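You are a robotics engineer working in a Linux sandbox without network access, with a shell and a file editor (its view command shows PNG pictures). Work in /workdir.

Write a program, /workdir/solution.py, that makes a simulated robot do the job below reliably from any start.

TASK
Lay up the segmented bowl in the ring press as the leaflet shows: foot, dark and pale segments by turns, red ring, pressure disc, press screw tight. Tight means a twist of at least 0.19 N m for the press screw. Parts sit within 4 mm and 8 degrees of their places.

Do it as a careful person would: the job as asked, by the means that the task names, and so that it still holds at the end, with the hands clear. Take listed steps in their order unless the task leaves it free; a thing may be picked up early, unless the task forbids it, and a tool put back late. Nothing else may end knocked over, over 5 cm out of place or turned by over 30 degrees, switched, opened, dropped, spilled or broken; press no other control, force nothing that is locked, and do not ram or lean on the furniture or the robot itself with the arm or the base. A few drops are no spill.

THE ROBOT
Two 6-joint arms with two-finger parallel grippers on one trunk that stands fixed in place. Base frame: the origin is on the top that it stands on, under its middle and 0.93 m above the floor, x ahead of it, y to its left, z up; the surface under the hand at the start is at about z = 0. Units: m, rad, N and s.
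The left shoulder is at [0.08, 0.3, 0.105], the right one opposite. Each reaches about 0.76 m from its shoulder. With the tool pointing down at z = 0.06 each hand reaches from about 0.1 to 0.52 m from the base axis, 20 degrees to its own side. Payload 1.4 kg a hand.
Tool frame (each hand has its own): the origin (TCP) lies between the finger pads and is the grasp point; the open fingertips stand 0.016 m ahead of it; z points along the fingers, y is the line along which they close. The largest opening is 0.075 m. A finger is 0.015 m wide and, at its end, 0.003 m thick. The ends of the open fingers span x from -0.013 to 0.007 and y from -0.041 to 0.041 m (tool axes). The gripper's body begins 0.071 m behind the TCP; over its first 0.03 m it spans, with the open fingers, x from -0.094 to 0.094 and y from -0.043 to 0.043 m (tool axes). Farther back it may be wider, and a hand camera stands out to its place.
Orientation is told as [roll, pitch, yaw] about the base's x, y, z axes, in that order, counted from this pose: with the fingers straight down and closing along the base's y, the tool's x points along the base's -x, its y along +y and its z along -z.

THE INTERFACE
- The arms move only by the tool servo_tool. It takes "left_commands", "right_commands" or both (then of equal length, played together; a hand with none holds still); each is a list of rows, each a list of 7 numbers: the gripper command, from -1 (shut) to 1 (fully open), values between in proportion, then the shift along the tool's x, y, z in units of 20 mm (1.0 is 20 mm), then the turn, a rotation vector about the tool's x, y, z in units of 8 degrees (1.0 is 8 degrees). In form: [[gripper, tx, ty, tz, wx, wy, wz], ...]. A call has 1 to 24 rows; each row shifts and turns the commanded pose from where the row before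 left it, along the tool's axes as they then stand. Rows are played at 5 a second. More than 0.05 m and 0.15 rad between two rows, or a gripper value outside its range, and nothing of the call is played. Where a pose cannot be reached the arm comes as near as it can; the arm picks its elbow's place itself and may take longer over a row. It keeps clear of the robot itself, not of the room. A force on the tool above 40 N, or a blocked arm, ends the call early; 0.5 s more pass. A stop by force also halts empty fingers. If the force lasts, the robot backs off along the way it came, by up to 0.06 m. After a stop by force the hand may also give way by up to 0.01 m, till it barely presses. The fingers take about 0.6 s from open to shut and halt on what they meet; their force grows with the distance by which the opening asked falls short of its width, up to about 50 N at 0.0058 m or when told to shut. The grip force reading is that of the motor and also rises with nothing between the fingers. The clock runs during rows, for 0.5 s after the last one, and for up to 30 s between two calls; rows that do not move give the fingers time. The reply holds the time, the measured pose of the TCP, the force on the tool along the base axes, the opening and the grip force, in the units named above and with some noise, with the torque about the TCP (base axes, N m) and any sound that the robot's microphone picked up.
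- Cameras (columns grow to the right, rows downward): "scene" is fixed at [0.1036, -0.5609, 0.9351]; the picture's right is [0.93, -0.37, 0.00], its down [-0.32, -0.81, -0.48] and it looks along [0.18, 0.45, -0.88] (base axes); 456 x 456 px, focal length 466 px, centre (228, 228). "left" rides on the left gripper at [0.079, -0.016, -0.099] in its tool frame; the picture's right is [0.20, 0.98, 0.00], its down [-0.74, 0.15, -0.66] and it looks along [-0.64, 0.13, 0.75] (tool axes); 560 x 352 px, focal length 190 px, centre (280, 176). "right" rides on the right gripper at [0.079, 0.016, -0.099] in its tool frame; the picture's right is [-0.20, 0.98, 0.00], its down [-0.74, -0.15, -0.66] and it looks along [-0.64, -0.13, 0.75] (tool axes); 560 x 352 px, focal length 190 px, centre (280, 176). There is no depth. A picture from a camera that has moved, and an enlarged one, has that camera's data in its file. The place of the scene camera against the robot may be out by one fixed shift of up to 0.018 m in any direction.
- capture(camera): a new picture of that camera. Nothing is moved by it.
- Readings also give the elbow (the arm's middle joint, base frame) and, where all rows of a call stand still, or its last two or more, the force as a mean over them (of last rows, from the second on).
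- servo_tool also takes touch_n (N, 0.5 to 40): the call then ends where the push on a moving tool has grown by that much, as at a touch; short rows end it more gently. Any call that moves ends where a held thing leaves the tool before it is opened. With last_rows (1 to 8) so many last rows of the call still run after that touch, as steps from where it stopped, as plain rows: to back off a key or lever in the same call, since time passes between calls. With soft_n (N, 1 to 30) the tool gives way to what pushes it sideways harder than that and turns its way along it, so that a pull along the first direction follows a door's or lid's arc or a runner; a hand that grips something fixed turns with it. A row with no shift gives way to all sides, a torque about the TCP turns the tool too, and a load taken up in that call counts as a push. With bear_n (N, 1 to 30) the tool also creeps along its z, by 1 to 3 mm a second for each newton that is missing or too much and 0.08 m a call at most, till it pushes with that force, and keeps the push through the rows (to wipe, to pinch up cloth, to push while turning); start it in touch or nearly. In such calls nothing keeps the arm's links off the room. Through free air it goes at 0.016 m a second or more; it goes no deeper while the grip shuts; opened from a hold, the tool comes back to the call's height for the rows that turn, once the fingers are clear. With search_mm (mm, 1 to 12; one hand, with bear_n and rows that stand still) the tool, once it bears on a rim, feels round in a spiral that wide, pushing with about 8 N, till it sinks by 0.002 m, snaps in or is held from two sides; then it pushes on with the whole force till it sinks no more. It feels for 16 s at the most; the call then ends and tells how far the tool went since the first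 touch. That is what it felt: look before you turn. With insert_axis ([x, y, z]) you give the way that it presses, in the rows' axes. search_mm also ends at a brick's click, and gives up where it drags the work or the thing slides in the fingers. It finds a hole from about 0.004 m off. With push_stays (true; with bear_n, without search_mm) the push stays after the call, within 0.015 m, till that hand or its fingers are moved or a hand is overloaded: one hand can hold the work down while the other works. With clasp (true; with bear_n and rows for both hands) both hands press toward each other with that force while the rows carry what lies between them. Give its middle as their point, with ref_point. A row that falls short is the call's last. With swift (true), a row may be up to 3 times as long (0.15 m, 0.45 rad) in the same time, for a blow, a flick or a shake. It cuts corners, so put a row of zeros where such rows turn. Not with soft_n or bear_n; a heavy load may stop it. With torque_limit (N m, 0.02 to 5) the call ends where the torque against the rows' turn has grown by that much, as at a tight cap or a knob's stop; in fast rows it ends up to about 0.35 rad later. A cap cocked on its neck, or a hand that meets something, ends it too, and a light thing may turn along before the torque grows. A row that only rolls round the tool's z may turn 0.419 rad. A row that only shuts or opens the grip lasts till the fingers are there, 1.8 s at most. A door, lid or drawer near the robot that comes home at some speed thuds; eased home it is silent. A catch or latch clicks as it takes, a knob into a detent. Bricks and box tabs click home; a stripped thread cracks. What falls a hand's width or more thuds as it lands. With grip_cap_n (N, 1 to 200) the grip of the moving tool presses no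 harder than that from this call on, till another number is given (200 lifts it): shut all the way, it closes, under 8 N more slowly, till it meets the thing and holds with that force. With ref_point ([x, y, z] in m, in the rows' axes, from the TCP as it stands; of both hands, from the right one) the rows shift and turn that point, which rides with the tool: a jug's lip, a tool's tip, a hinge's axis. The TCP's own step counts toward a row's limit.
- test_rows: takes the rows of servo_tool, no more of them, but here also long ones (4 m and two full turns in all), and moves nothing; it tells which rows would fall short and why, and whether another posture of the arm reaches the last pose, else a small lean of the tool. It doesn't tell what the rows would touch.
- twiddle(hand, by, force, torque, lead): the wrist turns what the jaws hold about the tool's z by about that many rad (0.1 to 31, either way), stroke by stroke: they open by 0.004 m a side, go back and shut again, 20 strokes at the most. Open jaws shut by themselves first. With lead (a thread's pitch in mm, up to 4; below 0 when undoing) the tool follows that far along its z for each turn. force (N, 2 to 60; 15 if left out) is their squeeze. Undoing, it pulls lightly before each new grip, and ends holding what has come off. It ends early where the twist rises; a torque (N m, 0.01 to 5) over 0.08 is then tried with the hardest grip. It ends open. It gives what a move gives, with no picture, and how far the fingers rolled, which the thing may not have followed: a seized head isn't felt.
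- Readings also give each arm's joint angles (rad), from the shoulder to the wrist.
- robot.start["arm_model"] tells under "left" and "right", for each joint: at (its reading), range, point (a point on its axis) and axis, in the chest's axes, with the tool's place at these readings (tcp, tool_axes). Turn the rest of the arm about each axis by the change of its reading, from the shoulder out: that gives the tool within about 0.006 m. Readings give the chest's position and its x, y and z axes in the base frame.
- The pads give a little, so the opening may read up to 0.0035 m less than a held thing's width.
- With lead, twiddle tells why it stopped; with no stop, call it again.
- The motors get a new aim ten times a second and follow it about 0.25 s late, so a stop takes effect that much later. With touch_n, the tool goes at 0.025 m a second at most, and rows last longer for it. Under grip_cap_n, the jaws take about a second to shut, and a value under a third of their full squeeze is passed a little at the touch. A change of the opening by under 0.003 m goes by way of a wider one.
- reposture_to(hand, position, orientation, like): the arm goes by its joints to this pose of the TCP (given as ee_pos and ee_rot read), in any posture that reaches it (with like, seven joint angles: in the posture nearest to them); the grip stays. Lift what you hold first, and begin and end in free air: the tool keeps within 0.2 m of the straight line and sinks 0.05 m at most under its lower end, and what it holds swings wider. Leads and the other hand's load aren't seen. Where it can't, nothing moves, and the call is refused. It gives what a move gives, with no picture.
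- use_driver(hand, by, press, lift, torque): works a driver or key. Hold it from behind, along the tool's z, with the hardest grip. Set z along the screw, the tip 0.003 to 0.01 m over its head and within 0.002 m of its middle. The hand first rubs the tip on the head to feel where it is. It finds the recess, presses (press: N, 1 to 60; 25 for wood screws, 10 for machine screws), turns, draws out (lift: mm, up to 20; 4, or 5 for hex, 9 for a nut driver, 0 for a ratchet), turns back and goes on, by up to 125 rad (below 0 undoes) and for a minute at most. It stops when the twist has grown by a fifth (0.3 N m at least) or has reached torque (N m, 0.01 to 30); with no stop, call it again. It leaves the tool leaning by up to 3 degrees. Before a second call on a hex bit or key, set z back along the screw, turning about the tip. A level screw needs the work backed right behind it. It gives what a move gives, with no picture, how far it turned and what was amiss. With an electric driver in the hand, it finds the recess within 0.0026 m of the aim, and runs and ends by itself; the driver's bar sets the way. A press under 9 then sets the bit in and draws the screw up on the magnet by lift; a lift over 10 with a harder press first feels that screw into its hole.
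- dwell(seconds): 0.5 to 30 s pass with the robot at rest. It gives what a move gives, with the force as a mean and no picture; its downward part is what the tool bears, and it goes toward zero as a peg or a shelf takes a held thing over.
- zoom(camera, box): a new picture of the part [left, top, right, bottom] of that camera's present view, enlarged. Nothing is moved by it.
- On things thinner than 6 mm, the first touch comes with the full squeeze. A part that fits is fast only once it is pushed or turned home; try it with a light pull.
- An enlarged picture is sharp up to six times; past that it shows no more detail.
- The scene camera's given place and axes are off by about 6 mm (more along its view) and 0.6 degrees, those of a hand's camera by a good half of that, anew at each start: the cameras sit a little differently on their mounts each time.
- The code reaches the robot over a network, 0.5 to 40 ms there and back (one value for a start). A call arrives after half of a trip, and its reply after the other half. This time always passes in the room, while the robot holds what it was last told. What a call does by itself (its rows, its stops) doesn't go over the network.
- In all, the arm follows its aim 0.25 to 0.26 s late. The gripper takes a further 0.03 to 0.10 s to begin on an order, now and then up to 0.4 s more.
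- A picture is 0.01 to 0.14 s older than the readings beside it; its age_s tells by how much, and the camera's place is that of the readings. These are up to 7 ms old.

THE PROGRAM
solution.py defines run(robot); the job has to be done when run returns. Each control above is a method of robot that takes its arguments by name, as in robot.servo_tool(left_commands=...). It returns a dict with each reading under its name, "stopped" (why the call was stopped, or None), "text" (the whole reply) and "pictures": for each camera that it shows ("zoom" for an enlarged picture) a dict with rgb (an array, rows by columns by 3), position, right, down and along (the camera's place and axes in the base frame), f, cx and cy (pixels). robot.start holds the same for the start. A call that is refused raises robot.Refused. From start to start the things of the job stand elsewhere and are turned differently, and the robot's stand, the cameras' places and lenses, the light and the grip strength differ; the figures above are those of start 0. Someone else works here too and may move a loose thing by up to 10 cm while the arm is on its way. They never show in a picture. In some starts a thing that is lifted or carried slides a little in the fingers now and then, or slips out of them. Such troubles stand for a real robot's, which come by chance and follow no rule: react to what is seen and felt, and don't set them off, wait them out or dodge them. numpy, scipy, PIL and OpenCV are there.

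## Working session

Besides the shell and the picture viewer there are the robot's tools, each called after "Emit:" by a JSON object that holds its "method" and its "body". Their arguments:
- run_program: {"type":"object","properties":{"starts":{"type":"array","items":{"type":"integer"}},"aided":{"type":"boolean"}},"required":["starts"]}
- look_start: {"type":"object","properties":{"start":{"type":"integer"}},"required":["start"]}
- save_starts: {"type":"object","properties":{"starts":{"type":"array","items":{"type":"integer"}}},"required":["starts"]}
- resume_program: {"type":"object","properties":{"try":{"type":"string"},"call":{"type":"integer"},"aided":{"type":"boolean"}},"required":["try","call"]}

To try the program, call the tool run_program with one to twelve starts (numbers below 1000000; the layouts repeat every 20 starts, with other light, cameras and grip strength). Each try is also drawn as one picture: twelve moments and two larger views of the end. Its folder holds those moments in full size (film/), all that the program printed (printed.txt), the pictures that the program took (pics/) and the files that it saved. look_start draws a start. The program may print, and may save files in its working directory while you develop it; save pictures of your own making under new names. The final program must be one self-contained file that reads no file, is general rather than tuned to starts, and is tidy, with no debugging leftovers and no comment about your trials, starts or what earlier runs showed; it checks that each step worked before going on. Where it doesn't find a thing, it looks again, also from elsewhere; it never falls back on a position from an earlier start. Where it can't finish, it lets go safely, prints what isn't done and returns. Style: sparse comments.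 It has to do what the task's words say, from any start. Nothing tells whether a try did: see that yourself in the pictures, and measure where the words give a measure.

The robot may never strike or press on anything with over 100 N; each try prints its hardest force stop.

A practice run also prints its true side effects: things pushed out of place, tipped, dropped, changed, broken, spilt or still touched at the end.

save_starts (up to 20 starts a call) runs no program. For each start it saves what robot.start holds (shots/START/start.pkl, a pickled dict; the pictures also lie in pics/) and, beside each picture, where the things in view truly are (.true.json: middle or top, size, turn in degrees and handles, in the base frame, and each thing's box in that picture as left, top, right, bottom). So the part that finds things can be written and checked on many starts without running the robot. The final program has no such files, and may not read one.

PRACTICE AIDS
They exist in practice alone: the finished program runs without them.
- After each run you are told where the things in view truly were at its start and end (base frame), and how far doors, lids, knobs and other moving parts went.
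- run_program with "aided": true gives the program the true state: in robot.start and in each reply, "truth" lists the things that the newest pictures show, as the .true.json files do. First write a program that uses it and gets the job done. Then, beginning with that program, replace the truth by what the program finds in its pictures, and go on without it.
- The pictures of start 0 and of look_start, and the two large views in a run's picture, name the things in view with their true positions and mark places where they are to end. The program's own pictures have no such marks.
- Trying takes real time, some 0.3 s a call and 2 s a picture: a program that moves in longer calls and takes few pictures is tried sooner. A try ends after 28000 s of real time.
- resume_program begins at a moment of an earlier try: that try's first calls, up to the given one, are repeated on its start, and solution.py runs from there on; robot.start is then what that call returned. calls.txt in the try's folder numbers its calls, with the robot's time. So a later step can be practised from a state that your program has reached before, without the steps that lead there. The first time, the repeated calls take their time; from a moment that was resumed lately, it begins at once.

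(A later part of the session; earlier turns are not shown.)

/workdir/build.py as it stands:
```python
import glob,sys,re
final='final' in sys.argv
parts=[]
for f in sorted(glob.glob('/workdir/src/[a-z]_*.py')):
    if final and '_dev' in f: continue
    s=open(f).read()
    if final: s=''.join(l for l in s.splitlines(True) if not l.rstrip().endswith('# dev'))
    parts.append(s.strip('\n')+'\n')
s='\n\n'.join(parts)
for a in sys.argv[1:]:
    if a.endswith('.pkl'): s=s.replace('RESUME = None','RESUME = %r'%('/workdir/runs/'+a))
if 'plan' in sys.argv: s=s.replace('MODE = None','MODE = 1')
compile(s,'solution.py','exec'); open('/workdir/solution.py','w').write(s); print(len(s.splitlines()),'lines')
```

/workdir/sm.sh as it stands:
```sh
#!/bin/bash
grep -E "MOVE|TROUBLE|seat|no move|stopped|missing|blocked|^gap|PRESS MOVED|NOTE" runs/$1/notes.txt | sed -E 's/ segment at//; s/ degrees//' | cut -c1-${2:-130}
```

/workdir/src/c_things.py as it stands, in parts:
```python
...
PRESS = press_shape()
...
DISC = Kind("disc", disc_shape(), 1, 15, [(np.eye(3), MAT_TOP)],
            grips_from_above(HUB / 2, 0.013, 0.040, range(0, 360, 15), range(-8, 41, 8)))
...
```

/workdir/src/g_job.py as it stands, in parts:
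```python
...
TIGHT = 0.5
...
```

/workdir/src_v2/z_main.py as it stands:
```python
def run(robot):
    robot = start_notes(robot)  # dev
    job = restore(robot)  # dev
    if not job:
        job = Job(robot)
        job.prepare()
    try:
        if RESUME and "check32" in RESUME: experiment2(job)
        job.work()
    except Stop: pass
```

```bash
cd /workdir && sed -n 341,640p src/g_job.py; cat src/y_dev.py src/z_main.py
```

```text
        self.steer(arm, goal @ shift(0, inward, 0.0095), (0.001, 0.0008, 0.002), 1, learn=0)
        self.carry(arm, goal @ shift(0, inward, -0.0015), 0.003, learn=0)
        push = np.zeros(2)
        for _ in range(3):
            miss = twist_of(inv(goal) @ arm.held.T)
            if miss[2] > 0.0025 or norm(miss[:2]) < 0.0015:
                return
            note("   slide", miss[:3] * 1000)  # dev
            push = np.clip(push - 0.8 * miss[:2], -0.005, 0.005)
            self.carry(arm, goal @ shift(*push, 0.0003), 0.002, learn=0)

    def lower_disc(self, arm, goal, attempt):
        self.carry(arm, goal @ shift(z=0.004))
        self.steer(arm, goal @ shift(z=0.004), (0.0006, 0.0006, 0.0015))
        self.carry(arm, goal @ shift(z=-0.001), 0.003, learn=0)

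    def lay(self, arm, place):
        part, kind = arm.held, place.kind
        goal = self.over_place(arm, place, (0, WAY_IN.get(kind, 0.0), 0.030))
        lower = {FOOT: self.lower_foot, DISC: self.lower_disc}.get(kind, self.lower_segment)
        for attempt in range(5):
            lower(arm, goal, attempt)
            self.look_at_hold(arm, True)
            miss = twist_of(inv(goal) @ part.T)
            note("seat", millis(inv(goal) @ part.T), arm.force)  # dev
            if miss[2] < 0.0025 and norm(miss[:2]) < (0.0012 if kind is DISC else 0.0022) + 0.0002 * attempt:
                break
            self.carry(arm, shift(z=0.0095 - miss[2]) @ part.T, 0.004)
        else:
            raise Trouble("the part does not go into its place")
        part.goal, place.part = place, part
        self.release(arm, arm.width + 0.007)
        self.inspect(arm)

    def inspect(self, arm):
        """Measures the parts that have been laid. Returns the places that are seen to be rightly filled."""
        view = arm.look(apply(self.scene.press, PRESS.corners))
        good = []
        for place in self.places if self.scene.sight_press(arm, view) else ():
            part = place.part
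            if part is None:
                continue
            fit = Fit(view, part.kind.shape, part.T, spread((1.5, 1.5, 1), (1, 1, 2)), self.scene.items(but=[part]),
                      reaches=(7, 4, 3))
            if fit.count > 24 and fit.cover > 0.6:
                part.take(fit, view)
                miss = min((twist_of(inv(T) @ part.T) for T in self.goals(place)), key=lambda miss: norm(miss[3:]))
                turned = norm(miss[3:5] if part.kind in (DISC, SCREW) else miss[3:])
                note("   laid", view.number, place.name, fit.score, fit.count, miss[:3] * 1000, turned / DEG)  # dev
                if max(norm(miss[:3]) / 0.004, turned / (8 * DEG)) < 0.75 + 0.1 * place.redone:
                    good.append(place)
        record(view, self.scene)  # dev
        return good

    def audit(self):
        """Looks the top layer over. Parts that are not in their places count as loose again."""
        filled = [place for place in self.places if place.part]
        doubtful = [place for place in filled if place.layer == filled[-1].layer < 4]
        if not doubtful:
            return
        points = np.array([place.part.T[:3, 3] for place in doubtful])
        for arm in self.explore(points, np.ones(len(points)), 4):
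            good = self.inspect(arm)
            self.scene.observe(arm.look())
            doubtful = [place for place in doubtful if place not in good]
            if not doubtful:
                return
        for place in doubtful:
            note("LOOSENED", place.name)  # dev
            place.part.goal, place.part.score, place.part = None, 0.0, None
            place.redone += 1
        self.scene.observe(arm.look())

    # ------------------------------------------------------------ the press screw

    def feel_down(self, arm, hole, depth, enough):
        """Lowers the held screw's tip into a hole, trying nearer and farther if it lands on the rim."""
        along = unit(np.r_[(hole - arm.tool @ arm.mount)[:2, 3], 0])
        for offset in (-0.0003, -0.0022, 0.0016, -0.004, 0.0034):
            over = pose(along * offset) @ hole @ shift(z=SCREW_TIP)
            self.carry(arm, shift(z=0.004) @ over, 0.006)
            self.steer(arm, shift(z=0.004) @ over, (0.0007, 0.0007, 0.002))
            self.carry(arm, shift(z=-depth) @ over, 0.003, learn=0)
            self.look_at_hold(arm, True)
            note("tip", millis(inv(hole) @ arm.held.T @ shift(z=-SCREW_TIP)))  # dev
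            if arm.held.T[2, 3] < over[2, 3] - enough:
                return
            self.carry(arm, shift(z=0.005) @ arm.held.T, 0.003)
        raise Trouble("the screw does not go in")

    def insert(self, arm, place):
        """Leads the screw through the hub until its tip stands on the thread of the bush."""
        screw, disc = arm.held, self.places[-2].part
        upright = self.over_place(arm, place, (0, 0, SHAFT + 0.005))[:3, :3]
        self.feel_down(arm, pose(apply(disc.T, HUB / 2 * UP), upright), 0.007, 0.004)
        self.feel_down(arm, pose(apply(self.scene.press, (BUSH + 0.003) * UP), upright), 0.007, 0.0)
        screw.goal, place.part = place, screw

    def swivel(self, arm, angle, sink=0.0, step=7 * DEG, **options):
        """Turns the hand about the axis of the press."""
        axis, start = self.scene.press, arm.tool
        count = math.ceil(abs(angle) / step + 1e-6)
        path = [arm.inverse(shift(z=-sink) @ axis @ turn(z=angle * (i + 1) / count) @ inv(axis) @ start) for i in range(count)]
        if min(arm.chain.margin(q) for q in path) < 0:
            raise Trouble("out of reach")
        return arm.follow(path, 0, **options)

    def knob_grips(self, arm):
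        """Tool poses on the knob that the arm can take, by the angle from its own heading."""
        out = self.scene.press[:2, 3] - arm.chain.base[:2]
        knob = pose(apply(self.scene.press, (0, 0, 0)), rot(UP * math.atan2(out[1], out[0])))
        knob[2, 3] = self.places[-1].part.T[2, 3]
        return lambda angle: knob @ knob_grip(angle, 40 * DEG), yaw_of(knob)

    def look_at_screw(self, arm):
        screw = self.places[-1].part
        view = arm.look(np.vstack([apply(screw.T, SCREW.body.corners), apply(self.scene.press, HUB_ZONE)]))
        sighted = self.scene.sight_disc(arm, view)
        fit = Fit(view, SCREW.shape, screw.T, spread((1, 1, 1.5), (0.5, 0.5, 5)), self.scene.items(screw.T, [screw]))
        note("knob", view.number, fit.score, fit.cover, millis(inv(self.scene.press) @ fit.T))  # dev
        record(view, self.scene)  # dev
        if not sighted or fit.cover < 0.45:
            raise Trouble("the knob cannot be made out")
        screw.T = fit.T

    def take_knob(self, arm):
        """Grips the knob anew, as far round to the left as the arm can. Returns how far it can then turn it."""
        screw = self.places[-1].part
        if arm.held:
            arm.let_go(0.062)
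        tool_at, heading = self.knob_grips(arm)
        angles = [angle for angle in np.arange(-58, 69, 3) * DEG if arm.margin(tool_at(angle)) > 3 * DEG]
        if len(angles) < 24:
            raise Trouble("out of reach")
        start = angles[-1] - (angles[-1] + heading - yaw_of(screw.T)) % (60 * DEG)
        if apart(arm.tool, screw.T) < 0.015:
            self.swivel(arm, wrap(heading + start - math.atan2(-arm.tool[0, 1], arm.tool[1, 1])), step=20 * DEG, swift=True)
        else:
            arm.opening = 0.062
            self.travel_over(arm, tool_at(start), 0.03)
            self.look_at_screw(arm)
            arm.line(tool_at(start), 0.008)
        self.look_at_screw(arm)
        arm.settle(self.knob_grips(arm)[0](start), (0.002, 0.0012, 0.0015), 3)
        arm.grip(0)
        if not 0.036 < arm.gap < 0.052:
            arm.grip(0.062)
            raise Trouble("the grip is not as wide as the knob")
        arm.held, arm.hold, arm.width = screw, inv(arm.tool) @ screw.T, 0.04
        return min(start - angles[0], 123 * DEG)

    def draw_up(self, arm):
        """Turns the seated screw on in small steps until the twist is there."""
        room, start, twists = self.take_knob(arm), arm.aim, []
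        while len(twists) * 4 * DEG < min(room, 40 * DEG):
            self.swivel(arm, -4 * DEG, step=2 * DEG)
            twists.append(arm.torque[2])
            if len(twists) >= 3 and np.mean(twists[-2:]) > TIGHT:
                break
        note("twists", twists)  # dev
        return len(twists) >= 3 and np.mean(twists[-2:]) > TIGHT

    def tighten(self):
        """Winds the screw down stroke by stroke, watching it sink, and draws it up tight."""
        place = self.places[-1]
        screw = place.part
        arm = next((arm for arm in self.arms if arm.held), min(self.arms, key=lambda arm: apart(pose(arm.chain.base), screw.T)))
        seat = (self.scene.press @ place.T)[2, 3]
        if arm.held:
            self.swivel(arm, -30 * DEG, 0.002, torque_limit=0.3)
        heights = []
        for _ in range(60):
            room = self.take_knob(arm)
            heights.append(screw.T[2, 3] - seat)
            if len(heights) >= 7 and heights[-1] > 0.006 and heights[-7] - heights[-1] < 0.0008:
                screw.goal = place.part = None
                raise Trouble("the thread does not take")
            stopped = self.swivel(arm, -room, 0.003, torque_limit=0.3)
            note("stroke", room / DEG, heights[-1] * 1000, arm.torque, arm.gap)  # dev
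            if stopped and self.draw_up(arm):
                self.tight = screw.T[2, 3] - seat < 0.0035
                self.release(arm, 0.065)
                if not self.tight:
                    raise Trouble("the screw binds before it bears on the disc")
                return
        raise Trouble("the screw does not come tight")

    # ------------------------------------------------------------ the whole job

    def in_press(self, part):
        return part.goal is None and part.T[2, 3] > PRESS_TOP and norm((part.T - self.scene.press)[:2, 3]) < 0.1

    def free_hands(self):
        """Gets the hands empty and clear after something went wrong. Returns where a part was lost, if one was."""
        lost = None
        for arm in self.arms:
            part = arm.held
            if part and part.goal:
                self.release(arm, arm.width + 0.02)
            elif part and arm.has_lost_hold:
                self.scene.parts.remove(part)
                arm.held, lost = None, part
            if arm.held or arm.tool[2, 3] < 0.06 or apart(arm.tool, self.scene.press) < 0.12:
                in_hub = arm.held and part.kind is SCREW and self.in_press(part)
                self.rise(arm, max(0.01, PRESS_TOP + HUB_TOP + 0.115 - part.T[2, 3]) if in_hub else 0.04)
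            if arm.held:
                spots = self.planner.spots(part, arm.tool[:3, 3])
                T = self.planner.any_stop(arm, part, arm.way, inv(arm.hold), spots)
                self.set_down(arm, arm.origin if T is None else T)
        return lost

    def recover(self):
        lost = self.free_hands()
        if lost:
            note("LOST", lost.kind.name, millis(lost.T))  # dev
            self.survey(lambda: lost.kind not in self.missing(), lost.T[:3, 3])
        self.audit()

    def next_move(self, place):
        """What to do toward filling a place: clear the press, fetch a part, or make room to get at one."""
        loose = [part for part in self.scene.parts if part.goal is None and part.kind is not BLOCK]
        strays = [part for part in loose if self.in_press(part)]
        wanted = [part for part in strays or loose if part.kind is place.kind]
        move = self.planner.plan(wanted, self.goals(place)) if wanted else None
        if move is None and strays:
            move = self.planner.aside(self.planner.picks(strays, spare=True))
        if move is None and not strays and any(part.failures > 1 for part in wanted):
            near = [part for part in loose if part not in wanted and any(apart(part.T, other.T) < 0.09 for other in wanted)]
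            move = self.planner.aside(self.planner.picks(near, spare=True))
        return move, strays or wanted

    def advance(self, place):
        """Makes one move toward filling a place."""
        move, parts = self.next_move(place)
        if not parts:
            note("SEARCH", place.name)  # dev
            self.survey(lambda: any(part.goal is None for part in self.scene.of_kind(place.kind)))
        elif move is None:
            note("NO MOVE", place.name, [millis(part.T) for part in parts])  # dev
            for part in parts:
                part.failures += 1
            for arm in self.explore(np.array([part.T[:3, 3] for part in parts]), np.ones(len(parts)), 3):
                self.scene.observe(arm.look())
        else:
            note("MOVE", self.robot.t, self.robot.count, place.name, move.arm.side, millis(move.part.T), (move.part.kind.grips + move.part.kind.spares).index(move.grip), move.cost, move.stop is not None and millis(move.stop))  # dev
            self.pick(move)
            if move.stop is not None:
                self.set_down(move.arm, move.stop)
            elif place.kind is SCREW:
                self.insert(move.arm, place)
            else:
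                self.lay(move.arm, place)
                if all(other.part for other in self.places if other.layer == place.layer):
                    self.audit()

    def prepare(self):
        for arm in self.arms:
            arm.opening = OPEN
            arm.swing([arm.q - (0, 16 * DEG, 0, 0, 0, 0)])
        self.find_press()
        for arm in self.arms:
            self.calibrate(arm)
        self.settle_frame()
        self.survey(lambda: not self.missing())
        note("press", millis(self.scene.press), "missing", [kind.name for kind in self.missing()], len(self.scene.parts))  # dev

    def work(self):
        """Fills the places in their order and tightens the screw, with a limited number of tries for each."""
        tries, troubled = collections.Counter(), False
        while not self.tight:
            place = next((place for place in self.places if place.part is None), None)
            tries[place] += 1
            if tries[place] > (16 if place else 5):
                return
            if not troubled and not any(arm.held for arm in self.arms): checkpoint(self)  # dev
            try:
                if troubled:
                    self.recover()
                    troubled = False
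                elif place:
                    self.advance(place)
                else:
                    self.tighten()
            except (Trouble, self.robot.Refused) as trouble:
                print(f"{place.name if place else 'tightening'}: {trouble}")
                note("TROUBLE", self.robot.count, trouble)  # dev
                troubled = True

    def finish(self):
        """Leaves the hands empty and clear, and tells what is not done."""
        for _ in range(3):
            with contextlib.suppress(Trouble, self.robot.Refused):
                self.free_hands()
                for arm in self.arms:
                    self.park(arm)
                break
        undone = [place.name for place in self.places if place.part is None] + ["tightening"] * (not self.tight)
        print("Not done: " + ", ".join(undone) if undone else "The bowl is laid up and the press screw is tight.")
import os, pickle, time
_NOTES = None
_RECORDS = []
def millis(T):
    t = twist_of(T)
    return "[" + " ".join("%.1f" % v for v in np.r_[t[:3] * 1000, t[3:] / DEG]) + "]"
def _fmt(a):
    if isinstance(a, (float, np.floating)): return "%.3g" % a
    if isinstance(a, (tuple, list, np.ndarray)): return "(" + " ".join(_fmt(x) for x in a) + ")"
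    return str(a)
def note(*a):
    if _NOTES is not None:
        _NOTES.write(" ".join(_fmt(x) for x in a) + "\n"); _NOTES.flush()
def record(view, scene):
    r = dict(gap=round(abs(view.hand[0][0].hulls[0][0][1]) * 2000), n=getattr(view, "number", 0), camera=view.camera, cast=view.cast, press=scene.press, hand=view.hand and view.hand[0][1],
             parts=[(p.kind.name, p.T, p.seen is view, p.score) for p in scene.parts])
    if _NOTES is not None and _NOTES is not sys.stdout:
        with open("records.pkl", "ab") as f: pickle.dump(r, f)
import sys
class Counting:
    def __init__(self, robot):
        self._r, self.count, self.start, self.Refused, self.t = robot, 0, robot.start, robot.Refused, 0
    def __getattr__(self, name):
        f = getattr(self._r, name)
        def call(**k):
            r = f(**k); self.count += 1; self.t = r.get("t", self.t)
            with open("replies.pkl", "ab") as fh:
                pickle.dump((self.count, name, k, {a: b for a, b in r.items() if a != "pictures"}), fh)
            return r
        return call
RESUME = None
def start_notes(robot):
    global _NOTES
    _NOTES = open("notes.txt", "w")
    return Counting(robot)
class _Pick(pickle.Pickler):
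    def persistent_id(self, o):
        if isinstance(o, Kind): return ("kind", o.name)
        if isinstance(o, Grip): return ("grip", next((k.name, (k.grips + k.spares).index(o)) for k in KINDS if o in k.grips + k.spares))
        if isinstance(o, Counting): return ("robot", 0)
        if isinstance(o, View): return ("view", 0)
        if isinstance(o, type) and o.__name__ in ("Job", "Arm", "Scene", "Planner", "Place", "Part", "Chain"): return ("class", o.__name__)
def checkpoint(job, n=None):
    if _NOTES is None or _NOTES is sys.stdout: return
    note("CHECKPOINT", sum(p.part is not None for p in job.places), "call", job.robot.count, "t", job.robot.t, "cpu", time.process_time())
    with open("check%04d.pkl" % job.robot.count, "wb") as f:
        _Pick(f).dump((job, job.robot.start))
def load_check(path, robot):
    class U(pickle.Unpickler):
        def persistent_load(self, i):
            if i[0] == "kind": return next(k for k in KINDS if k.name == i[1])
            if i[0] == "grip": return next(k.grips + k.spares for k in KINDS if k.name == i[1][0])[i[1][1]]
            if i[0] == "class": return globals()[i[1]]
            return robot if i[0] == "robot" else None
    job, start = U(open(path, "rb")).load()
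    robot.start = start
    return job
def restore(robot):
    return load_check(RESUME, robot) if RESUME else None
class Stop(Exception): pass
MODE = None
def dev_run(robot):
    if RESUME:
        job = restore(robot); job.work(); job.finish(); return
    job = Job(robot); job.prepare(); checkpoint(job)
    for p in job.scene.parts: note("PART", p.kind.name, millis(p.T), p.score)
    dry_plan(job)
def dry_plan(job):
    for place in job.places:
        for _ in range(4):
            t = time.process_time(); move, parts = job.next_move(place)
            if move is None:
                note("NO MOVE", place.name, [millis(p.T) for p in parts]); break
            part = move.part
            note("PLAN", place.name, move.arm.side, millis(part.T), (part.kind.grips + part.kind.spares).index(move.grip), move.cost, move.stop is not None and millis(move.stop), time.process_time() - t)
            if move.stop is None:
                part.T, part.goal, place.part = job.goals(place)[0], place, part; break
            part.T = move.stop
            if move.grip.rests:
                y = move.stop[:3, 1]; part.T = pose((*move.stop[:2, 3], 0.0245), rot(UP * math.atan2(-y[0], y[1])))
def run(robot):
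    robot = start_notes(robot)  # dev
    if RESUME or MODE: return dev_run(robot)  # dev
    job = Job(robot)
    try:
        job.prepare()
        job.work()
    except Exception as error:
        print(f"Stopped: {error!r}")
        import traceback; note(traceback.format_exc())  # dev
    job.finish()
```

Emit:
{"method": "run_program", "body": {"starts": [0,1,4,12]}}

```text
start 0: the program ran to its end; ended at 51 s after 81 calls; force stops 0; side effects: none; picture: runs/020_start0/film.png
truly, at the start (base frame, m): eight-sided bowl foot middle [0.443, 0.14, 0.018], turned 93.0 degrees; walnut bowl segment middle [0.188, 0.055, 0.013], turned 101.0 degrees; maple bowl segment middle [0.265, 0.23, 0.025], turned -90.0 degrees; walnut bowl segment middle [0.227, 0.344, 0.025], turned -139.0 degrees; maple bowl segment middle [0.29, 0.141, 0.025], turned -2.0 degrees; walnut bowl segment middle [0.335, 0.23, 0.025], turned -90.0 degrees; maple bowl segment middle [0.335, 0.315, 0.025], turned -90.0 degrees; walnut bowl segment middle [0.405, 0.236, 0.025], turned -90.0 degrees; maple bowl segment middle [0.43, 0.311, 0.025], turned 93.0 degrees; red bowl segment middle [0.178, -0.149, 0.013], turned 22.0 degrees; red bowl segment middle [0.269, -0.239, 0.025], turned 123.0 degrees; red bowl segment middle [0.182, -0.294, 0.013], turned 44.0 degrees; red bowl segment middle [0.241, -0.431, 0.013], turned 62.0 degrees; red bowl segment middle [0.358, -0.152, 0.025], turned 0.0 degrees; red bowl segment middle [0.358, -0.217, 0.025], turned 0.0 degrees; red bowl segment middle [0.358, -0.282, 0.025], turned 0.0 degrees
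truly, at the end (base frame, m): eight-sided bowl foot middle [0.443, 0.14, 0.018], turned 93.0 degrees; walnut bowl segment middle [0.188, 0.055, 0.013], turned 101.0 degrees; maple bowl segment middle [0.265, 0.23, 0.025], turned -90.0 degrees; walnut bowl segment middle [0.227, 0.344, 0.025], turned -139.0 degrees; maple bowl segment middle [0.29, 0.141, 0.025], turned -2.0 degrees; walnut bowl segment middle [0.335, 0.23, 0.025], turned -90.0 degrees; maple bowl segment middle [0.335, 0.315, 0.025], turned -90.0 degrees; walnut bowl segment middle [0.405, 0.236, 0.025], turned -90.0 degrees; maple bowl segment middle [0.43, 0.311, 0.025], turned 93.0 degrees; red bowl segment middle [0.269, -0.239, 0.025], turned 123.0 degrees; red bowl segment middle [0.182, -0.294, 0.013], turned 44.0 degrees; red bowl segment middle [0.241, -0.431, 0.013], turned 62.0 degrees; red bowl segment middle [0.358, -0.152, 0.025], turned 0.0 degrees; red bowl segment middle [0.358, -0.217, 0.025], turned 0.0 degrees; red bowl segment middle [0.358, -0.282, 0.025], turned 0.0 degrees; red bowl segment middle [0.349, -0.421, 0.013], turned -147.0 degrees

start 1: the program ran to its end; ended at 64 s after 159 calls; force stops 0; side effects: none; picture: runs/020_start1/film.png
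truly, at the start (base frame, m): eight-sided bowl foot middle [0.41, 0.147, 0.018], turned -90.0 degrees; walnut bowl segment middle [0.177, 0.208, 0.013], turned 89.0 degrees; maple bowl segment middle [0.265, 0.23, 0.025], turned -90.0 degrees; walnut bowl segment middle [0.252, 0.342, 0.025], turned -89.0 degrees; maple bowl segment middle [0.335, 0.145, 0.025], turned -90.0 degrees; walnut bowl segment middle [0.328, 0.241, 0.025], turned 5.0 degrees; maple bowl segment middle [0.334, 0.295, 0.025], turned -172.0 degrees; walnut bowl segment middle [0.405, 0.236, 0.025], turned -90.0 degrees; maple bowl segment middle [0.426, 0.387, 0.013], turned -8.0 degrees; red bowl segment middle [0.215, -0.091, 0.025], turned 40.0 degrees; red bowl segment middle [0.269, -0.227, 0.025], turned 175.0 degrees; red bowl segment middle [0.176, -0.288, 0.017], turned -159.0 degrees; red bowl segment middle [0.23, -0.365, 0.025], turned -46.0 degrees; red bowl segment middle [0.358, -0.152, 0.025], turned 0.0 degrees; red bowl segment middle [0.358, -0.217, 0.025], turned 0.0 degrees; red bowl segment middle [0.358, -0.282, 0.025], turned 0.0 degrees
truly, at the end (base frame, m): eight-sided bowl foot middle [0.41, 0.147, 0.018], turned -90.0 degrees; walnut bowl segment middle [0.177, 0.208, 0.013], turned 89.0 degrees; maple bowl segment middle [0.265, 0.23, 0.025], turned -90.0 degrees; walnut bowl segment middle [0.252, 0.342, 0.025], turned -89.0 degrees; maple bowl segment middle [0.335, 0.145, 0.025], turned -90.0 degrees; walnut bowl segment middle [0.328, 0.241, 0.025], turned 5.0 degrees; maple bowl segment middle [0.334, 0.295, 0.025], turned -172.0 degrees; walnut bowl segment middle [0.405, 0.236, 0.025], turned -90.0 degrees; maple bowl segment middle [0.426, 0.387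, 0.013], turned -8.0 degrees; red bowl segment middle [0.215, -0.091, 0.025], turned 40.0 degrees; red bowl segment middle [0.269, -0.227, 0.025], turned 175.0 degrees; red bowl segment middle [0.176, -0.288, 0.017], turned -159.0 degrees; red bowl segment middle [0.23, -0.365, 0.025], turned -46.0 degrees; red bowl segment middle [0.358, -0.152, 0.025], turned 0.0 degrees; red bowl segment middle [0.358, -0.217, 0.025], turned 0.0 degrees; red bowl segment middle [0.358, -0.282, 0.025], turned 0.0 degrees

start 4: the program ran to its end; ended at 52 s after 178 calls; force stops 0; side effects: none; picture: runs/020_start4/film.png
truly, at the start (base frame, m): eight-sided bowl foot middle [0.436, 0.15, 0.018], turned 94.0 degrees; walnut bowl segment middle [0.191, 0.165, 0.018], turned -42.0 degrees; maple bowl segment middle [0.179, 0.249, 0.017], turned -77.0 degrees; walnut bowl segment middle [0.216, 0.392, 0.017], turned -2.0 degrees; maple bowl segment middle [0.352, 0.159, 0.025], turned 2.0 degrees; walnut bowl segment middle [0.337, 0.238, 0.025], turned 86.0 degrees; maple bowl segment middle [0.34, 0.379, 0.021], turned -68.0 degrees; walnut bowl segment middle [0.405, 0.236, 0.025], turned -90.0 degrees; maple bowl segment middle [0.443, 0.365, 0.025], turned -102.0 degrees; red bowl segment middle [0.254, -0.162, 0.025], turned -167.0 degrees; red bowl segment middle [0.265, -0.217, 0.025], turned 0.0 degrees; red bowl segment middle [0.183, -0.353, 0.016], turned -5.0 degrees; red bowl segment middle [0.251, -0.412, 0.013], turned 155.0 degrees; red bowl segment middle [0.338, -0.154, 0.025], turned 155.0 degrees; red bowl segment middle [0.358, -0.217, 0.025], turned 0.0 degrees; red bowl segment middle [0.344, -0.283, 0.025], turned 169.0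 degrees
truly, at the end (base frame, m): eight-sided bowl foot middle [0.436, 0.15, 0.018], turned 94.0 degrees; walnut bowl segment middle [0.191, 0.165, 0.018], turned -42.0 degrees; maple bowl segment middle [0.179, 0.249, 0.017], turned -77.0 degrees; walnut bowl segment middle [0.216, 0.392, 0.017], turned -2.0 degrees; maple bowl segment middle [0.352, 0.159, 0.025], turned 2.0 degrees; walnut bowl segment middle [0.337, 0.238, 0.025], turned 86.0 degrees; maple bowl segment middle [0.34, 0.379, 0.021], turned -68.0 degrees; walnut bowl segment middle [0.405, 0.236, 0.025], turned -90.0 degrees; maple bowl segment middle [0.443, 0.365, 0.025], turned -102.0 degrees; red bowl segment middle [0.254, -0.162, 0.025], turned -167.0 degrees; red bowl segment middle [0.265, -0.217, 0.025], turned 0.0 degrees; red bowl segment middle [0.183, -0.353, 0.016], turned -5.0 degrees; red bowl segment middle [0.251, -0.412, 0.013], turned 155.0 degrees; red bowl segment middle [0.338, -0.154, 0.025], turned 155.0 degrees; red bowl segment middle [0.358, -0.217, 0.025], turned 0.0 degrees; red bowl segment middle [0.344, -0.283, 0.025], turned 169.0 degrees

start 12: the program ran to its end; ended at 67 s after 71 calls; force stops 0; side effects: none; picture: runs/020_start12/film.png
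truly, at the start (base frame, m): eight-sided bowl foot middle [0.421, 0.083, 0.018], turned -87.0 degrees; walnut bowl segment middle [0.201, 0.105, 0.022], turned 29.0 degrees; walnut bowl segment middle [0.304, 0.263, 0.025], turned -177.0 degrees; maple bowl segment middle [0.333, 0.081, 0.025], turned -53.0 degrees; walnut bowl segment middle [0.335, 0.18, 0.025], turned -90.0 degrees; maple bowl segment middle [0.326, 0.343, 0.013], turned 57.0 degrees; walnut bowl segment middle [0.385, 0.163, 0.025], turned 85.0 degrees; maple bowl segment middle [0.441, 0.341, 0.013], turned -39.0 degrees; red bowl segment middle [0.204, -0.131, 0.023], turned 17.0 degrees; red bowl segment middle [0.245, -0.216, 0.025], turned -156.0 degrees; red bowl segment middle [0.265, -0.332, 0.025], turned 0.0 degrees; red bowl segment middle [0.174, -0.346, 0.016], turned 73.0 degrees; red bowl segment middle [0.358, -0.202, 0.025], turned 0.0 degrees; red bowl segment middle [0.332, -0.264, 0.025], turned 30.0 degrees; red bowl segment middle [0.358, -0.332, 0.025], turned 0.0 degrees; red bowl segment middle [0.358, -0.397, 0.025], turned 0.0 degrees
truly, at the end (base frame, m): eight-sided bowl foot middle [0.421, 0.083, 0.018], turned -87.0 degrees; walnut bowl segment middle [0.201, 0.105, 0.022], turned 29.0 degrees; maple bowl segment middle [0.265, 0.18, 0.025], turned -90.0 degrees; walnut bowl segment middle [0.304, 0.263, 0.025], turned -177.0 degrees; maple bowl segment middle [0.333, 0.081, 0.025], turned -53.0 degrees; walnut bowl segment middle [0.335, 0.18, 0.025], turned -90.0 degrees; maple bowl segment middle [0.326, 0.343, 0.013], turned 57.0 degrees; walnut bowl segment middle [0.385, 0.163, 0.025], turned 85.0 degrees; maple bowl segment middle [0.441, 0.341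, 0.013], turned -39.0 degrees; red bowl segment middle [0.204, -0.131, 0.023], turned 17.0 degrees; red bowl segment middle [0.245, -0.216, 0.025], turned -156.0 degrees; red bowl segment middle [0.265, -0.332, 0.025], turned 0.0 degrees; red bowl segment middle [0.174, -0.346, 0.016], turned 73.0 degrees; red bowl segment middle [0.358, -0.202, 0.025], turned 0.0 degrees; red bowl segment middle [0.332, -0.264, 0.025], turned 30.0 degrees; red bowl segment middle [0.358, -0.332, 0.025], turned 0.0 degrees
```

```bash
cd /workdir && for s in 0 1 4 12; do echo == $s; grep -E "^(PLAN|NO MOVE|press \[|TIGHT|CHECKPOINT|Traceback|.*Error)" runs/020_start$s/notes.txt | sed -E 's/ segment at//; s/ degrees//' | cut -c1-170; done
```

```text
== 0
TIGHT route 0.3 -0.00463 (0.00819 0.03)
press [353.0 -10.1 42.0 0.0 0.0 0.3] missing () 20
CHECKPOINT 0 call 42 t 44.8 cpu 6.24
PLAN foot left [432.6 135.9 16.8 -0.1 0.9 35.8] 4 1.88 False 0.659
PLAN walnut 180 left [177.4 51.2 10.6 -0.0 0.8 100.3] 15 0.756 False 0.179
PLAN maple 225 left [326.1 311.7 23.9 4.1 -1.7 -89.8] 15 0.996 False 0.242
PLAN walnut 270 left [218.3 344.1 20.1 1.1 12.7 -137.9] 16 1.54 False 0.134
PLAN maple 315 left [280.6 136.1 22.2 -2.6 -1.5 -2.8] 5 1.97 [246.6 84.1 24.2 0.0 0.0 -60.0] 1.61
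PLAN maple 315 right [246.6 84.1 24.2 0.0 0.0 -60.0] 15 1.3 False 0.172
PLAN walnut 0 left [325.7 226.2 22.9 -1.6 -0.4 -91.2] 6 1.41 False 0.11
PLAN maple 45 left [254.8 226.6 25.2 -0.3 -1.1 -90.8] 5 0.984 False 0.107
PLAN walnut 90 left [397.0 231.8 21.7 -1.3 -0.4 -91.6] 5 0.958 False 0.0792
PLAN maple 135 left [421.1 306.3 24.2 0.5 -1.2 94.2] 5 1.01 False 0.126
PLAN red 202.5 right [352.3 -278.4 22.2 0.6 -0.6 1.1] 5 0.795 False 0.299
PLAN red 247.5 right [343.5 -418.1 11.3 3.8 2.2 -144.5] 15 0.768 False 0.247
PLAN red 292.5 right [235.4 -428.9 11.4 -1.4 -1.3 63.3] 15 0.889 False 0.224
PLAN red 337.5 right [168.4 -149.9 22.4 13.0 -8.7 -46.5] 16 1.42 False 0.207
PLAN red 22.5 right [351.3 -213.7 22.5 -0.4 0.1 0.7] 3 3.82 False 0.154
PLAN red 67.5 right [351.3 -147.8 21.7 0.1 -0.2 0.6] 7 2.92 False 0.131
PLAN red 112.5 right [264.0 -235.0 19.1 4.3 16.9 120.2] 6 1.48 False 0.0918
PLAN red 157.5 right [188.9 -286.7 36.8 -94.7 45.6 121.4] 42 0.872 [292.5 -225.2 35.0 -24.8 37.1 107.7] 0.347
PLAN red 157.5 right [292.5 -225.2 24.5 0.0 0.0 108.1] 5 0.9 False 0.069
PLAN pressure disc right [484.0 -216.6 36.8 -0.3 0.3 -0.1] 10 1.4 False 1.15
PLAN press screw left [493.1 244.7 107.1 -0.3 -0.2 89.1] 97 1.13 False 0.68
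== 1
TIGHT route 0.3 -0.0144 (0.03 0.00855)
press [364.2 -4.0 42.0 0.0 0.0 0.7] missing () 20
CHECKPOINT 0 call 52 t 55.2 cpu 7.56
PLAN foot left [412.2 153.1 16.3 -0.5 -0.3 0.3] 60 1.87 False 0.654
PLAN walnut 180 left [252.4 347.3 21.7 0.5 0.1 -88.5] 15 0.86 False 0.144
PLAN maple 225 left [333.9 299.5 24.4 3.9 3.7 -170.7] 15 1.29 False 0.167
PLAN walnut 270 left [177.6 210.1 13.6 -0.9 0.0 89.4] 16 1.69 False 0.0869
PLAN maple 315 right [341.1 150.0 19.7 2.7 -5.4 -89.9] 17 3.6 False 0.102
PLAN walnut 0 left [329.0 246.3 22.6 -0.8 -0.3 3.8] 6 1.47 False 0.0582
PLAN maple 45 left [266.4 234.8 23.2 1.8 0.5 -87.7] 5 1.06 False 0.0428
PLAN walnut 90 left [408.9 242.3 21.0 3.2 7.1 25.6] 9 5.02 False 0.055
PLAN maple 135 left [424.3 391.1 16.7 -1.7 -3.3 -8.6] 5 0.952 False 0.0857
PLAN red 202.5 right [221.0 -89.1 22.3 -1.5 -0.6 41.0] 5 0.951 False 0.289
PLAN red 247.5 right [275.6 -221.5 23.1 -1.7 -0.1 175.6] 15 0.884 False 0.162
PLAN red 292.5 right [365.4 -210.3 22.4 -0.3 -0.9 0.5] 5 1.87 [286.7 -155.7 24.2 0.0 0.0 -60.0] 2.51
PLAN red 292.5 right [286.7 -155.7 24.2 0.0 0.0 -60.0] 15 1.09 False 0.178
PLAN red 337.5 right [389.7 -344.3 21.8 -0.3 -0.9 -20.6] 5 2.26 [266.7 -155.7 24.2 0.0 0.0 -60.0] 2.04
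PLAN red 337.5 right [266.7 -155.7 24.2 0.0 0.0 -60.0] 16 1.5 False 0.16
PLAN red 22.5 left [363.9 -144.8 23.0 -0.5 -0.7 0.8] 8 4.93 False 0.0926
PLAN red 67.5 right [365.3 -275.2 23.4 -0.7 -0.0 0.4] 8 4.19 False 0.0541
PLAN red 112.5 right [238.3 -361.0 22.9 0.4 -1.0 -45.1] 6 1.45 False 0.0598
PLAN red 157.5 right [182.2 -283.5 16.1 17.5 -4.5 -158.1] 236 5.82 [275.7 -153.3 24.2 0.0 0.0 30.0] 0.838
PLAN red 157.5 right [275.7 -153.3 24.2 0.0 0.0 30.0] 5 1.04 False 0.0835
PLAN pressure disc right [499.3 -211.5 35.4 -0.1 -0.0 0.2] 10 1.63 False 1.18
PLAN press screw left [487.7 229.7 110.9 0.3 -0.1 2.4] 1 1.12 False 0.827
== 4
TIGHT route 0.3 -0.00863 (0.0174 0.0168)
press [356.7 -6.0 42.0 0.0 0.0 1.0] missing () 20
CHECKPOINT 0 call 40 t 43.9 cpu 6.15
PLAN foot left [426.9 151.9 16.1 -0.3 0.0 6.0] 52 1.91 False 0.65
PLAN walnut 180 left [325.5 240.0 25.3 1.7 -4.1 89.4] 15 0.762 False 0.161
PLAN maple 225 left [329.0 380.3 17.9 -12.7 -11.2 -66.5] 15 0.951 False 0.187
PLAN walnut 270 left [395.3 237.4 22.2 -0.7 -0.9 -90.3] 16 1.7 False 0.103
PLAN maple 315 left [342.5 160.2 23.5 0.4 0.5 2.7] 5 2.16 [246.6 104.1 24.2 0.0 0.0 -60.0] 1.11
PLAN maple 315 right [246.6 104.1 24.2 0.0 0.0 -60.0] 15 1.55 False 0.126
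PLAN walnut 0 right [189.1 159.9 23.1 5.3 -26.4 -40.3] 16 2.22 False 0.063
PLAN maple 45 left [434.4 367.9 19.7 2.9 0.2 -99.9] 6 1.91 False 0.0719
PLAN walnut 90 left [203.8 390.4 16.9 -2.2 -127.0 127.4] 27 0.549 [310.0 270.0 31.6 -0.0 -58.6 170.2] 0.249
PLAN walnut 90 left [310.0 270.0 24.5 0.0 0.0 180.0] 15 1.5 [273.4 184.1 24.2 0.0 0.0 60.0] 1.09
PLAN walnut 90 left [273.4 184.1 24.2 0.0 0.0 60.0] 5 0.767 False 0.0676
PLAN maple 135 left [176.3 240.1 29.0 -27.5 12.5 121.9] 269 2.77 [295.9 186.6 24.2 0.0 0.0 30.0] 1.26
PLAN maple 135 left [295.9 186.6 24.2 0.0 0.0 30.0] 5 0.767 False 0.109
PLAN red 202.5 right [266.4 -213.9 24.2 0.1 -1.4 1.3] 5 0.871 False 0.222
PLAN red 247.5 right [250.4 -158.1 18.5 -2.0 6.5 -167.3] 15 0.814 False 0.169
PLAN red 292.5 right [255.8 -411.9 14.5 0.3 1.8 156.1] 15 0.938 False 0.132
PLAN red 337.5 right [346.1 -281.9 24.5 1.5 5.2 169.5] 16 1.35 False 0.12
PLAN red 22.5 right [333.5 -148.0 17.3 19.0 -8.6 153.6] 18 4.46 False 0.0987
PLAN red 67.5 right [359.1 -214.9 25.4 -0.5 -1.2 1.1] 7 3.29 False 0.0566
PLAN red 112.5 right [389.5 -421.4 16.4 0.7 -0.8 -43.3] 6 1.37 False 0.0645
PLAN red 157.5 right [196.9 -349.5 30.6 113.6 -30.6 -106.7] 46 0.666 [305.4 -247.1 35.0 142.3 48.3 -38.9] 0.293
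PLAN red 157.5 right [305.4 -247.1 24.5 -0.0 -0.0 -138.1] 15 1.77 [306.7 -195.7 24.2 0.0 0.0 -60.0] 1.09
PLAN red 157.5 right [306.7 -195.7 24.2 0.0 0.0 -60.0] 5 0.95 False 0.0925
PLAN pressure disc right [494.4 -215.3 38.4 -0.4 -0.5 0.1] 10 1.5 False 1.2
PLAN press screw left [487.3 261.7 111.1 -0.2 -0.8 29.1] 121 1.03 False 0.782
== 12
TIGHT route 0.3 -0.00559 (0.03 0.03)
press [359.5 -59.7 42.0 0.0 0.0 0.1] missing () 20
CHECKPOINT 0 call 49 t 57.3 cpu 6.65
PLAN foot left [421.2 82.6 17.1 0.5 -0.2 93.0] 45 2.44 False 0.614
PLAN walnut 180 right [198.7 105.5 21.2 -4.3 -20.8 27.1] 5 0.908 False 0.176
PLAN maple 225 right [329.9 77.2 24.5 -2.5 -1.3 -53.0] 16 1.91 False 0.2
PLAN walnut 270 left [301.2 260.4 24.4 0.3 -0.2 -177.2] 17 2.72 False 0.105
PLAN maple 315 left [322.8 340.4 14.5 -0.6 0.5 56.1] 5 1.66 [246.6 24.1 24.2 0.0 0.0 -60.0] 1.22
PLAN maple 315 right [246.6 24.1 24.2 0.0 0.0 -60.0] 15 0.907 False 0.128
PLAN walnut 0 left [333.6 181.8 22.3 -0.1 0.1 -89.4] 7 2.82 False 0.0919
PLAN maple 45 left [261.9 179.5 24.9 0.8 0.2 -89.7] 6 1.38 False 0.0812
PLAN walnut 90 left [382.3 160.1 24.0 -1.3 0.9 85.2] 5 1.51 False 0.0692
PLAN maple 135 left [438.1 338.2 12.8 0.6 -2.5 -38.8] 5 1.38 False 0.0843
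PLAN red 202.5 right [203.8 -130.5 22.3 -3.6 -21.2 16.0] 5 0.645 False 0.278
PLAN red 247.5 right [245.4 -216.3 22.4 0.3 -1.8 -155.6] 15 0.707 False 0.172
PLAN red 292.5 right [332.9 -264.7 21.9 -0.6 1.6 29.2] 5 1.63 [330.0 -270.0 24.2 -0.0 -0.0 -90.0] 2.62
PLAN red 292.5 right [330.0 -270.0 24.2 -0.0 -0.0 -90.0] 15 0.782 False 0.155
PLAN red 337.5 right [360.2 -331.1 22.4 -1.1 -1.4 0.1] 5 1.89 [273.3 -204.3 24.2 0.0 0.0 120.0] 2.01
PLAN red 337.5 right [273.3 -204.3 24.2 0.0 0.0 120.0] 15 1.16 False 0.139
PLAN red 22.5 right [266.8 -334.9 20.8 -0.2 0.5 -0.2] 4 2.53 False 0.0861
PLAN red 67.5 right [362.7 -395.9 20.6 0.7 -1.4 1.1] 6 1.48 False 0.073
PLAN red 112.5 right [359.2 -201.6 21.6 1.0 -0.3 0.3] 5 1.02 False 0.0715
PLAN red 157.5 right [173.1 -345.0 17.1 -77.7 -56.3 57.4] 76 3.06 [284.3 -253.3 31.3 -41.8 -156.1 53.8] 0.245
PLAN red 157.5 right [284.3 -253.3 24.5 0.0 0.0 -30.0] 5 0.729 False 0.0474
PLAN pressure disc right [493.8 -270.4 37.3 -0.3 -0.6 -0.2] 3 1.27 False 1.09
PLAN press screw left [496.0 195.0 108.7 -0.8 -1.3 30.2] 121 1.5 False 0.794
```

```bash
cd /workdir && head -40 runs/020_start1/notes.txt | cut -c1-150; python build.py
```

```text
route 0 0.012 (0.03 0.03)
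route 0 0.012 (0.03 0.03)
press 6 (0.541 0.676 945)
press off [0.0 0.0 -1.9 -1.1 0.8 0.0]
route 0 0.012 (0.03 0.03)
route 0 0.012 (0.03 0.03)
press 10 (0.61 0.78 890)
press off [0.0 5.0 2.2 -0.9 0.5 -0.9]
route 0 0.012 (0.03 0.03)
press 13 (0.609 0.797 918)
press off [-0.5 2.8 0.7 -0.0 0.5 -0.2]
TIGHT route 0.3 -0.0144 (0.03 0.00855)
press 16 (0.653 0.869 890)
press off [1.3 2.0 -1.6 -0.1 0.1 0.3]
route 0.3 -0.00208 (0.00706 0.03)
press 19 (0.654 0.855 822)
press off [2.6 3.7 -1.0 0.4 -0.2 0.2]
route 0 0.012 (0.03 0.03)
press 22 (0.659 0.898 889)
press off [0.1 -0.2 1.4 -0.3 0.0 0.2]
route 0 0.012 (0.03 0.03)
route 0 0.012 (0.03 0.03)
press 26 (0.647 0.841 854)
press off [-1.8 1.9 -1.0 -0.7 0.8 0.4]
route 0 0.002 (0.03 0.0124)
press 29 (0.658 0.879 940)
press off [-1.1 4.4 0.3 -0.1 0.2 -0.0]
route 0 0.002 (0.0164 0.03)
press 32 (0.67 0.889 908)
press off [-0.5 -0.9 -0.0 0.1 0.0 -0.1]
route 0 0.012 (0.03 0.03)
press 35 (0.63 0.846 933)
press off [0.3 0.6 0.5 0.2 -0.1 0.0]
route 0 0.012 (0.03 0.03)
found 37 red [237.6 -360.3 24.7 0.3 -0.8 -45.6] 0.838 0
found 37 red [388.9 -344.9 22.4 -0.9 -0.5 -21.4] 0.866 0
found 37 red [220.5 -85.2 21.7 0.6 -0.2 41.5] 0.728 0
found 37 red [365.9 -276.8 22.7 -1.1 -0.6 0.2] 0.845 0
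found 37 red [275.6 -222.3 23.5 -1.7 0.3 175.4] 0.864 0
found 37 red [367.6 -144.9 19.3 -2.7 -1.5 0.3] 0.717 0
2202 lines
```

Emit:
{"method": "run_program", "body": {"starts": [0,5]}}

```text
start 0: the program ran to its end; ended at 797 s after 923 calls; force stops 0; side effects: none; picture: runs/021_start0/film.png
truly, at the start (base frame, m): eight-sided bowl foot middle [0.443, 0.14, 0.018], turned 93.0 degrees; walnut bowl segment middle [0.188, 0.055, 0.013], turned 101.0 degrees; maple bowl segment middle [0.265, 0.23, 0.025], turned -90.0 degrees; walnut bowl segment middle [0.227, 0.344, 0.025], turned -139.0 degrees; maple bowl segment middle [0.29, 0.141, 0.025], turned -2.0 degrees; walnut bowl segment middle [0.335, 0.23, 0.025], turned -90.0 degrees; maple bowl segment middle [0.335, 0.315, 0.025], turned -90.0 degrees; walnut bowl segment middle [0.405, 0.236, 0.025], turned -90.0 degrees; maple bowl segment middle [0.43, 0.311, 0.025], turned 93.0 degrees; red bowl segment middle [0.178, -0.149, 0.013], turned 22.0 degrees; red bowl segment middle [0.269, -0.239, 0.025], turned 123.0 degrees; red bowl segment middle [0.182, -0.294, 0.013], turned 44.0 degrees; red bowl segment middle [0.241, -0.431, 0.013], turned 62.0 degrees; red bowl segment middle [0.358, -0.152, 0.025], turned 0.0 degrees; red bowl segment middle [0.358, -0.217, 0.025], turned 0.0 degrees; red bowl segment middle [0.358, -0.282, 0.025], turned 0.0 degrees
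truly, at the end (base frame, m): maple bowl segment middle [0.392, 0.021, 0.054], turned -45.0 degrees; red bowl segment middle [0.414, 0.013, 0.079], turned -69.0 degrees; red bowl segment middle [0.412, -0.033, 0.079], turned -113.0 degrees; red bowl segment middle [0.306, 0.012, 0.079], turned 68.0 degrees; red bowl segment middle [0.336, -0.064, 0.079], turned 158.0 degrees; red bowl segment middle [0.382, 0.043, 0.079], turned -24.0 degrees; red bowl segment middle [0.306, -0.032, 0.079], turned 113.0 degrees; red bowl segment middle [0.38, -0.066, 0.079], turned -157.0 degrees; pressure disc middle [0.36, -0.011, 0.102], turned -61.0 degrees; press screw middle [0.36, -0.01, 0.093], turned -20.0 degrees; ring press middle [0.36, -0.01, 0.043], turned -90.0 degrees; long cardboard box middle [0.39, -0.73, 0.1], turned -178.0 degrees; spare bar lamp middle [0.177, 0.717, 0.011], turned -172.0 degrees; bowl parts board middle [0.39, -0.01, 0.031], turned -90.0 degrees
red segment at 67.5 degrees: the part has slipped out
The bowl is laid up and the press screw is tight.

start 5: the program ran to its end; ended at 787 s after 864 calls; force stops 0; side effects: none; picture: runs/021_start5/film.png
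truly, at the start (base frame, m): eight-sided bowl foot middle [0.462, -0.057, 0.018], turned 158.0 degrees; walnut bowl segment middle [0.236, -0.04, 0.025], turned 99.0 degrees; maple bowl segment middle [0.194, 0.053, 0.019], turned -150.0 degrees; walnut bowl segment middle [0.237, 0.194, 0.017], turned 141.0 degrees; maple bowl segment middle [0.355, -0.054, 0.025], turned 144.0 degrees; walnut bowl segment middle [0.335, 0.03, 0.025], turned -90.0 degrees; maple bowl segment middle [0.335, 0.115, 0.025], turned -90.0 degrees; walnut bowl segment middle [0.405, 0.036, 0.025], turned -90.0 degrees; maple bowl segment middle [0.384, 0.213, 0.013], turned -97.0 degrees; red bowl segment middle [0.279, -0.35, 0.025], turned 161.0 degrees; red bowl segment middle [0.173, -0.373, 0.013], turned 50.0 degrees; red bowl segment middle [0.179, -0.461, 0.017], turned -127.0 degrees; red bowl segment middle [0.178, -0.589, 0.013], turned 46.0 degrees; red bowl segment middle [0.358, -0.352, 0.025], turned 0.0 degrees; red bowl segment middle [0.358, -0.417, 0.025], turned 0.0 degrees; red bowl segment middle [0.358, -0.482, 0.025], turned 0.0 degrees
truly, at the end (base frame, m): eight-sided bowl foot middle [0.36, -0.21, 0.048], turned 90.0 degrees; walnut bowl segment middle [0.314, -0.21, 0.054], turned 90.0 degrees; walnut bowl segment middle [0.361, -0.165, 0.054], turned 0.0 degrees; maple bowl segment middle [0.327, -0.242, 0.054], turned 135.0 degrees; walnut bowl segment middle [0.359, -0.256, 0.054], turned -180.0 degrees; maple bowl segment middle [0.392, -0.243, 0.054], turned -135.0 degrees; walnut bowl segment middle [0.406, -0.21, 0.054], turned -90.0 degrees; maple bowl segment middle [0.328, -0.178, 0.054], turned 46.0 degrees; red bowl segment middle [0.305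, -0.231, 0.079], turned 112.0 degrees; red bowl segment middle [0.381, -0.263, 0.079], turned -158.0 degrees; red bowl segment middle [0.415, -0.231, 0.079], turned -114.0 degrees; red bowl segment middle [0.335, -0.263, 0.079], turned 157.0 degrees; red bowl segment middle [0.338, -0.156, 0.079], turned 22.0 degrees; red bowl segment middle [0.414, -0.187, 0.079], turned -68.0 degrees; red bowl segment middle [0.382, -0.156, 0.079], turned -23.0 degrees; red bowl segment middle [0.306, -0.187, 0.079], turned 67.0 degrees
maple segment at 315 degrees: the hand met something
The bowl is laid up and the press screw is tight.
```

```bash
cd /workdir && cat > sm.sh <<'E'
#!/bin/bash
grep -E "${3:-TROUBLE|SLID|LOST|LOOSENED|SEARCH|NO MOVE|TIGHT|DISC MOVED|PRESS MOVED|stopped|missing|blocked|^gap|Traceback|Error|twists|^tip}" runs/$1/notes.txt | sed -E 's/ segment at//; s/ degrees//' | cut -c1-${2:-130}
E
./sm.sh 021_start0; echo; ./sm.sh 021_start5
```

```text
TIGHT route 0.3 -0.00479 (0.00877 0.03)
press [353.2 -9.8 42.0 0.0 0.0 0.3] missing () 20
SLID 121 0.763 [1.3 0.7 1.7 0.4 -1.8 -0.3]
SLID 181 0.729 [4.9 0.2 0.9 0.6 -1.5 0.0]
SLID 247 0.813 [-1.6 -0.0 -1.4 0.2 -0.7 1.2]
SLID 304 0.722 [-1.2 0.5 1.7 1.0 0.1 1.5]
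SLID 329 0.84 [-1.9 -0.0 -1.0 0.2 -0.1 0.2]
SLID 394 0.839 [-0.5 0.0 3.3 -0.1 -1.6 0.0]
stopped right stopped in row 4 (right hand): the held thing left the tool; the comma ()
TROUBLE 495 the part has slipped out
LOST red [353.4 -218.3 22.9 -0.2 -0.6 -0.1]
SLID 539 0.829 [-1.0 -0.2 -1.8 0.3 0.2 0.1]
TIGHT route 0.3 -0.00789 (0.0173 0.0214)
tip [-1.0 -3.2 -7.8 -0.8 0.0 0.4]
tip [0.0 -0.8 -3.7 -0.2 0.6 -0.0]
stopped left stopped in row 7 (left hand): the torque grew by the amount asked; the ()
twists (0.09 0.21 0.21 0.3 0.26 0.32 0.4 0.51 0.45 0.43)
stopped left stopped in row 2 (left hand): the torque grew by the amount asked; the ()
twists (0.55 0.57 0.61)

press [350.2 -212.4 42.0 0.0 0.0 -1.0] missing () 21
TIGHT route 0.3 -0.0106 (0.0181 0.00376)
stopped right out of reach (row 3 (row 3: the arm would meet the robot's body; short by 0.007 m and 0.0 rad))
blocked [-4.6 -2.3 -2.8 0.1 0.5 -0.5] (0.1 -0.1 -0.3)
TROUBLE 205 the hand met something
SLID 227 0.796 [0.3 -0.2 2.2 -1.4 -1.2 0.4]
SLID 255 0.819 [2.2 0.2 -1.9 0.7 -0.5 -0.1]
SLID 451 0.715 [-1.3 0.2 1.6 0.3 0.3 -0.2]
SLID 536 0.733 [0.4 0.1 2.1 0.2 -0.4 0.4]
SLID 563 0.831 [1.4 -0.2 2.2 -0.0 -0.3 -0.2]
SLID 652 0.626 [-1.6 0.2 1.2 2.2 -0.7 -2.0]
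SLID 674 0.652 [2.0 -1.4 0.5 -0.2 -0.2 0.1]
SLID 697 0.62 [-0.9 0.1 1.8 0.5 -0.3 -0.9]
tip [0.3 0.5 -6.6 0.3 -0.3 -0.3]
tip [1.7 -0.6 -3.4 -0.5 -1.0 1.1]
stopped right stopped in row 17 (right hand): the torque grew by the amount asked; t ()
twists (0.24 0.4 0.23 0.34 0.34 0.35 0.41 0.38 0.44 0.46)
stopped right stopped in row 2 (right hand): the torque grew by the amount asked; th ()
twists (0.51 0.74 0.62)
```

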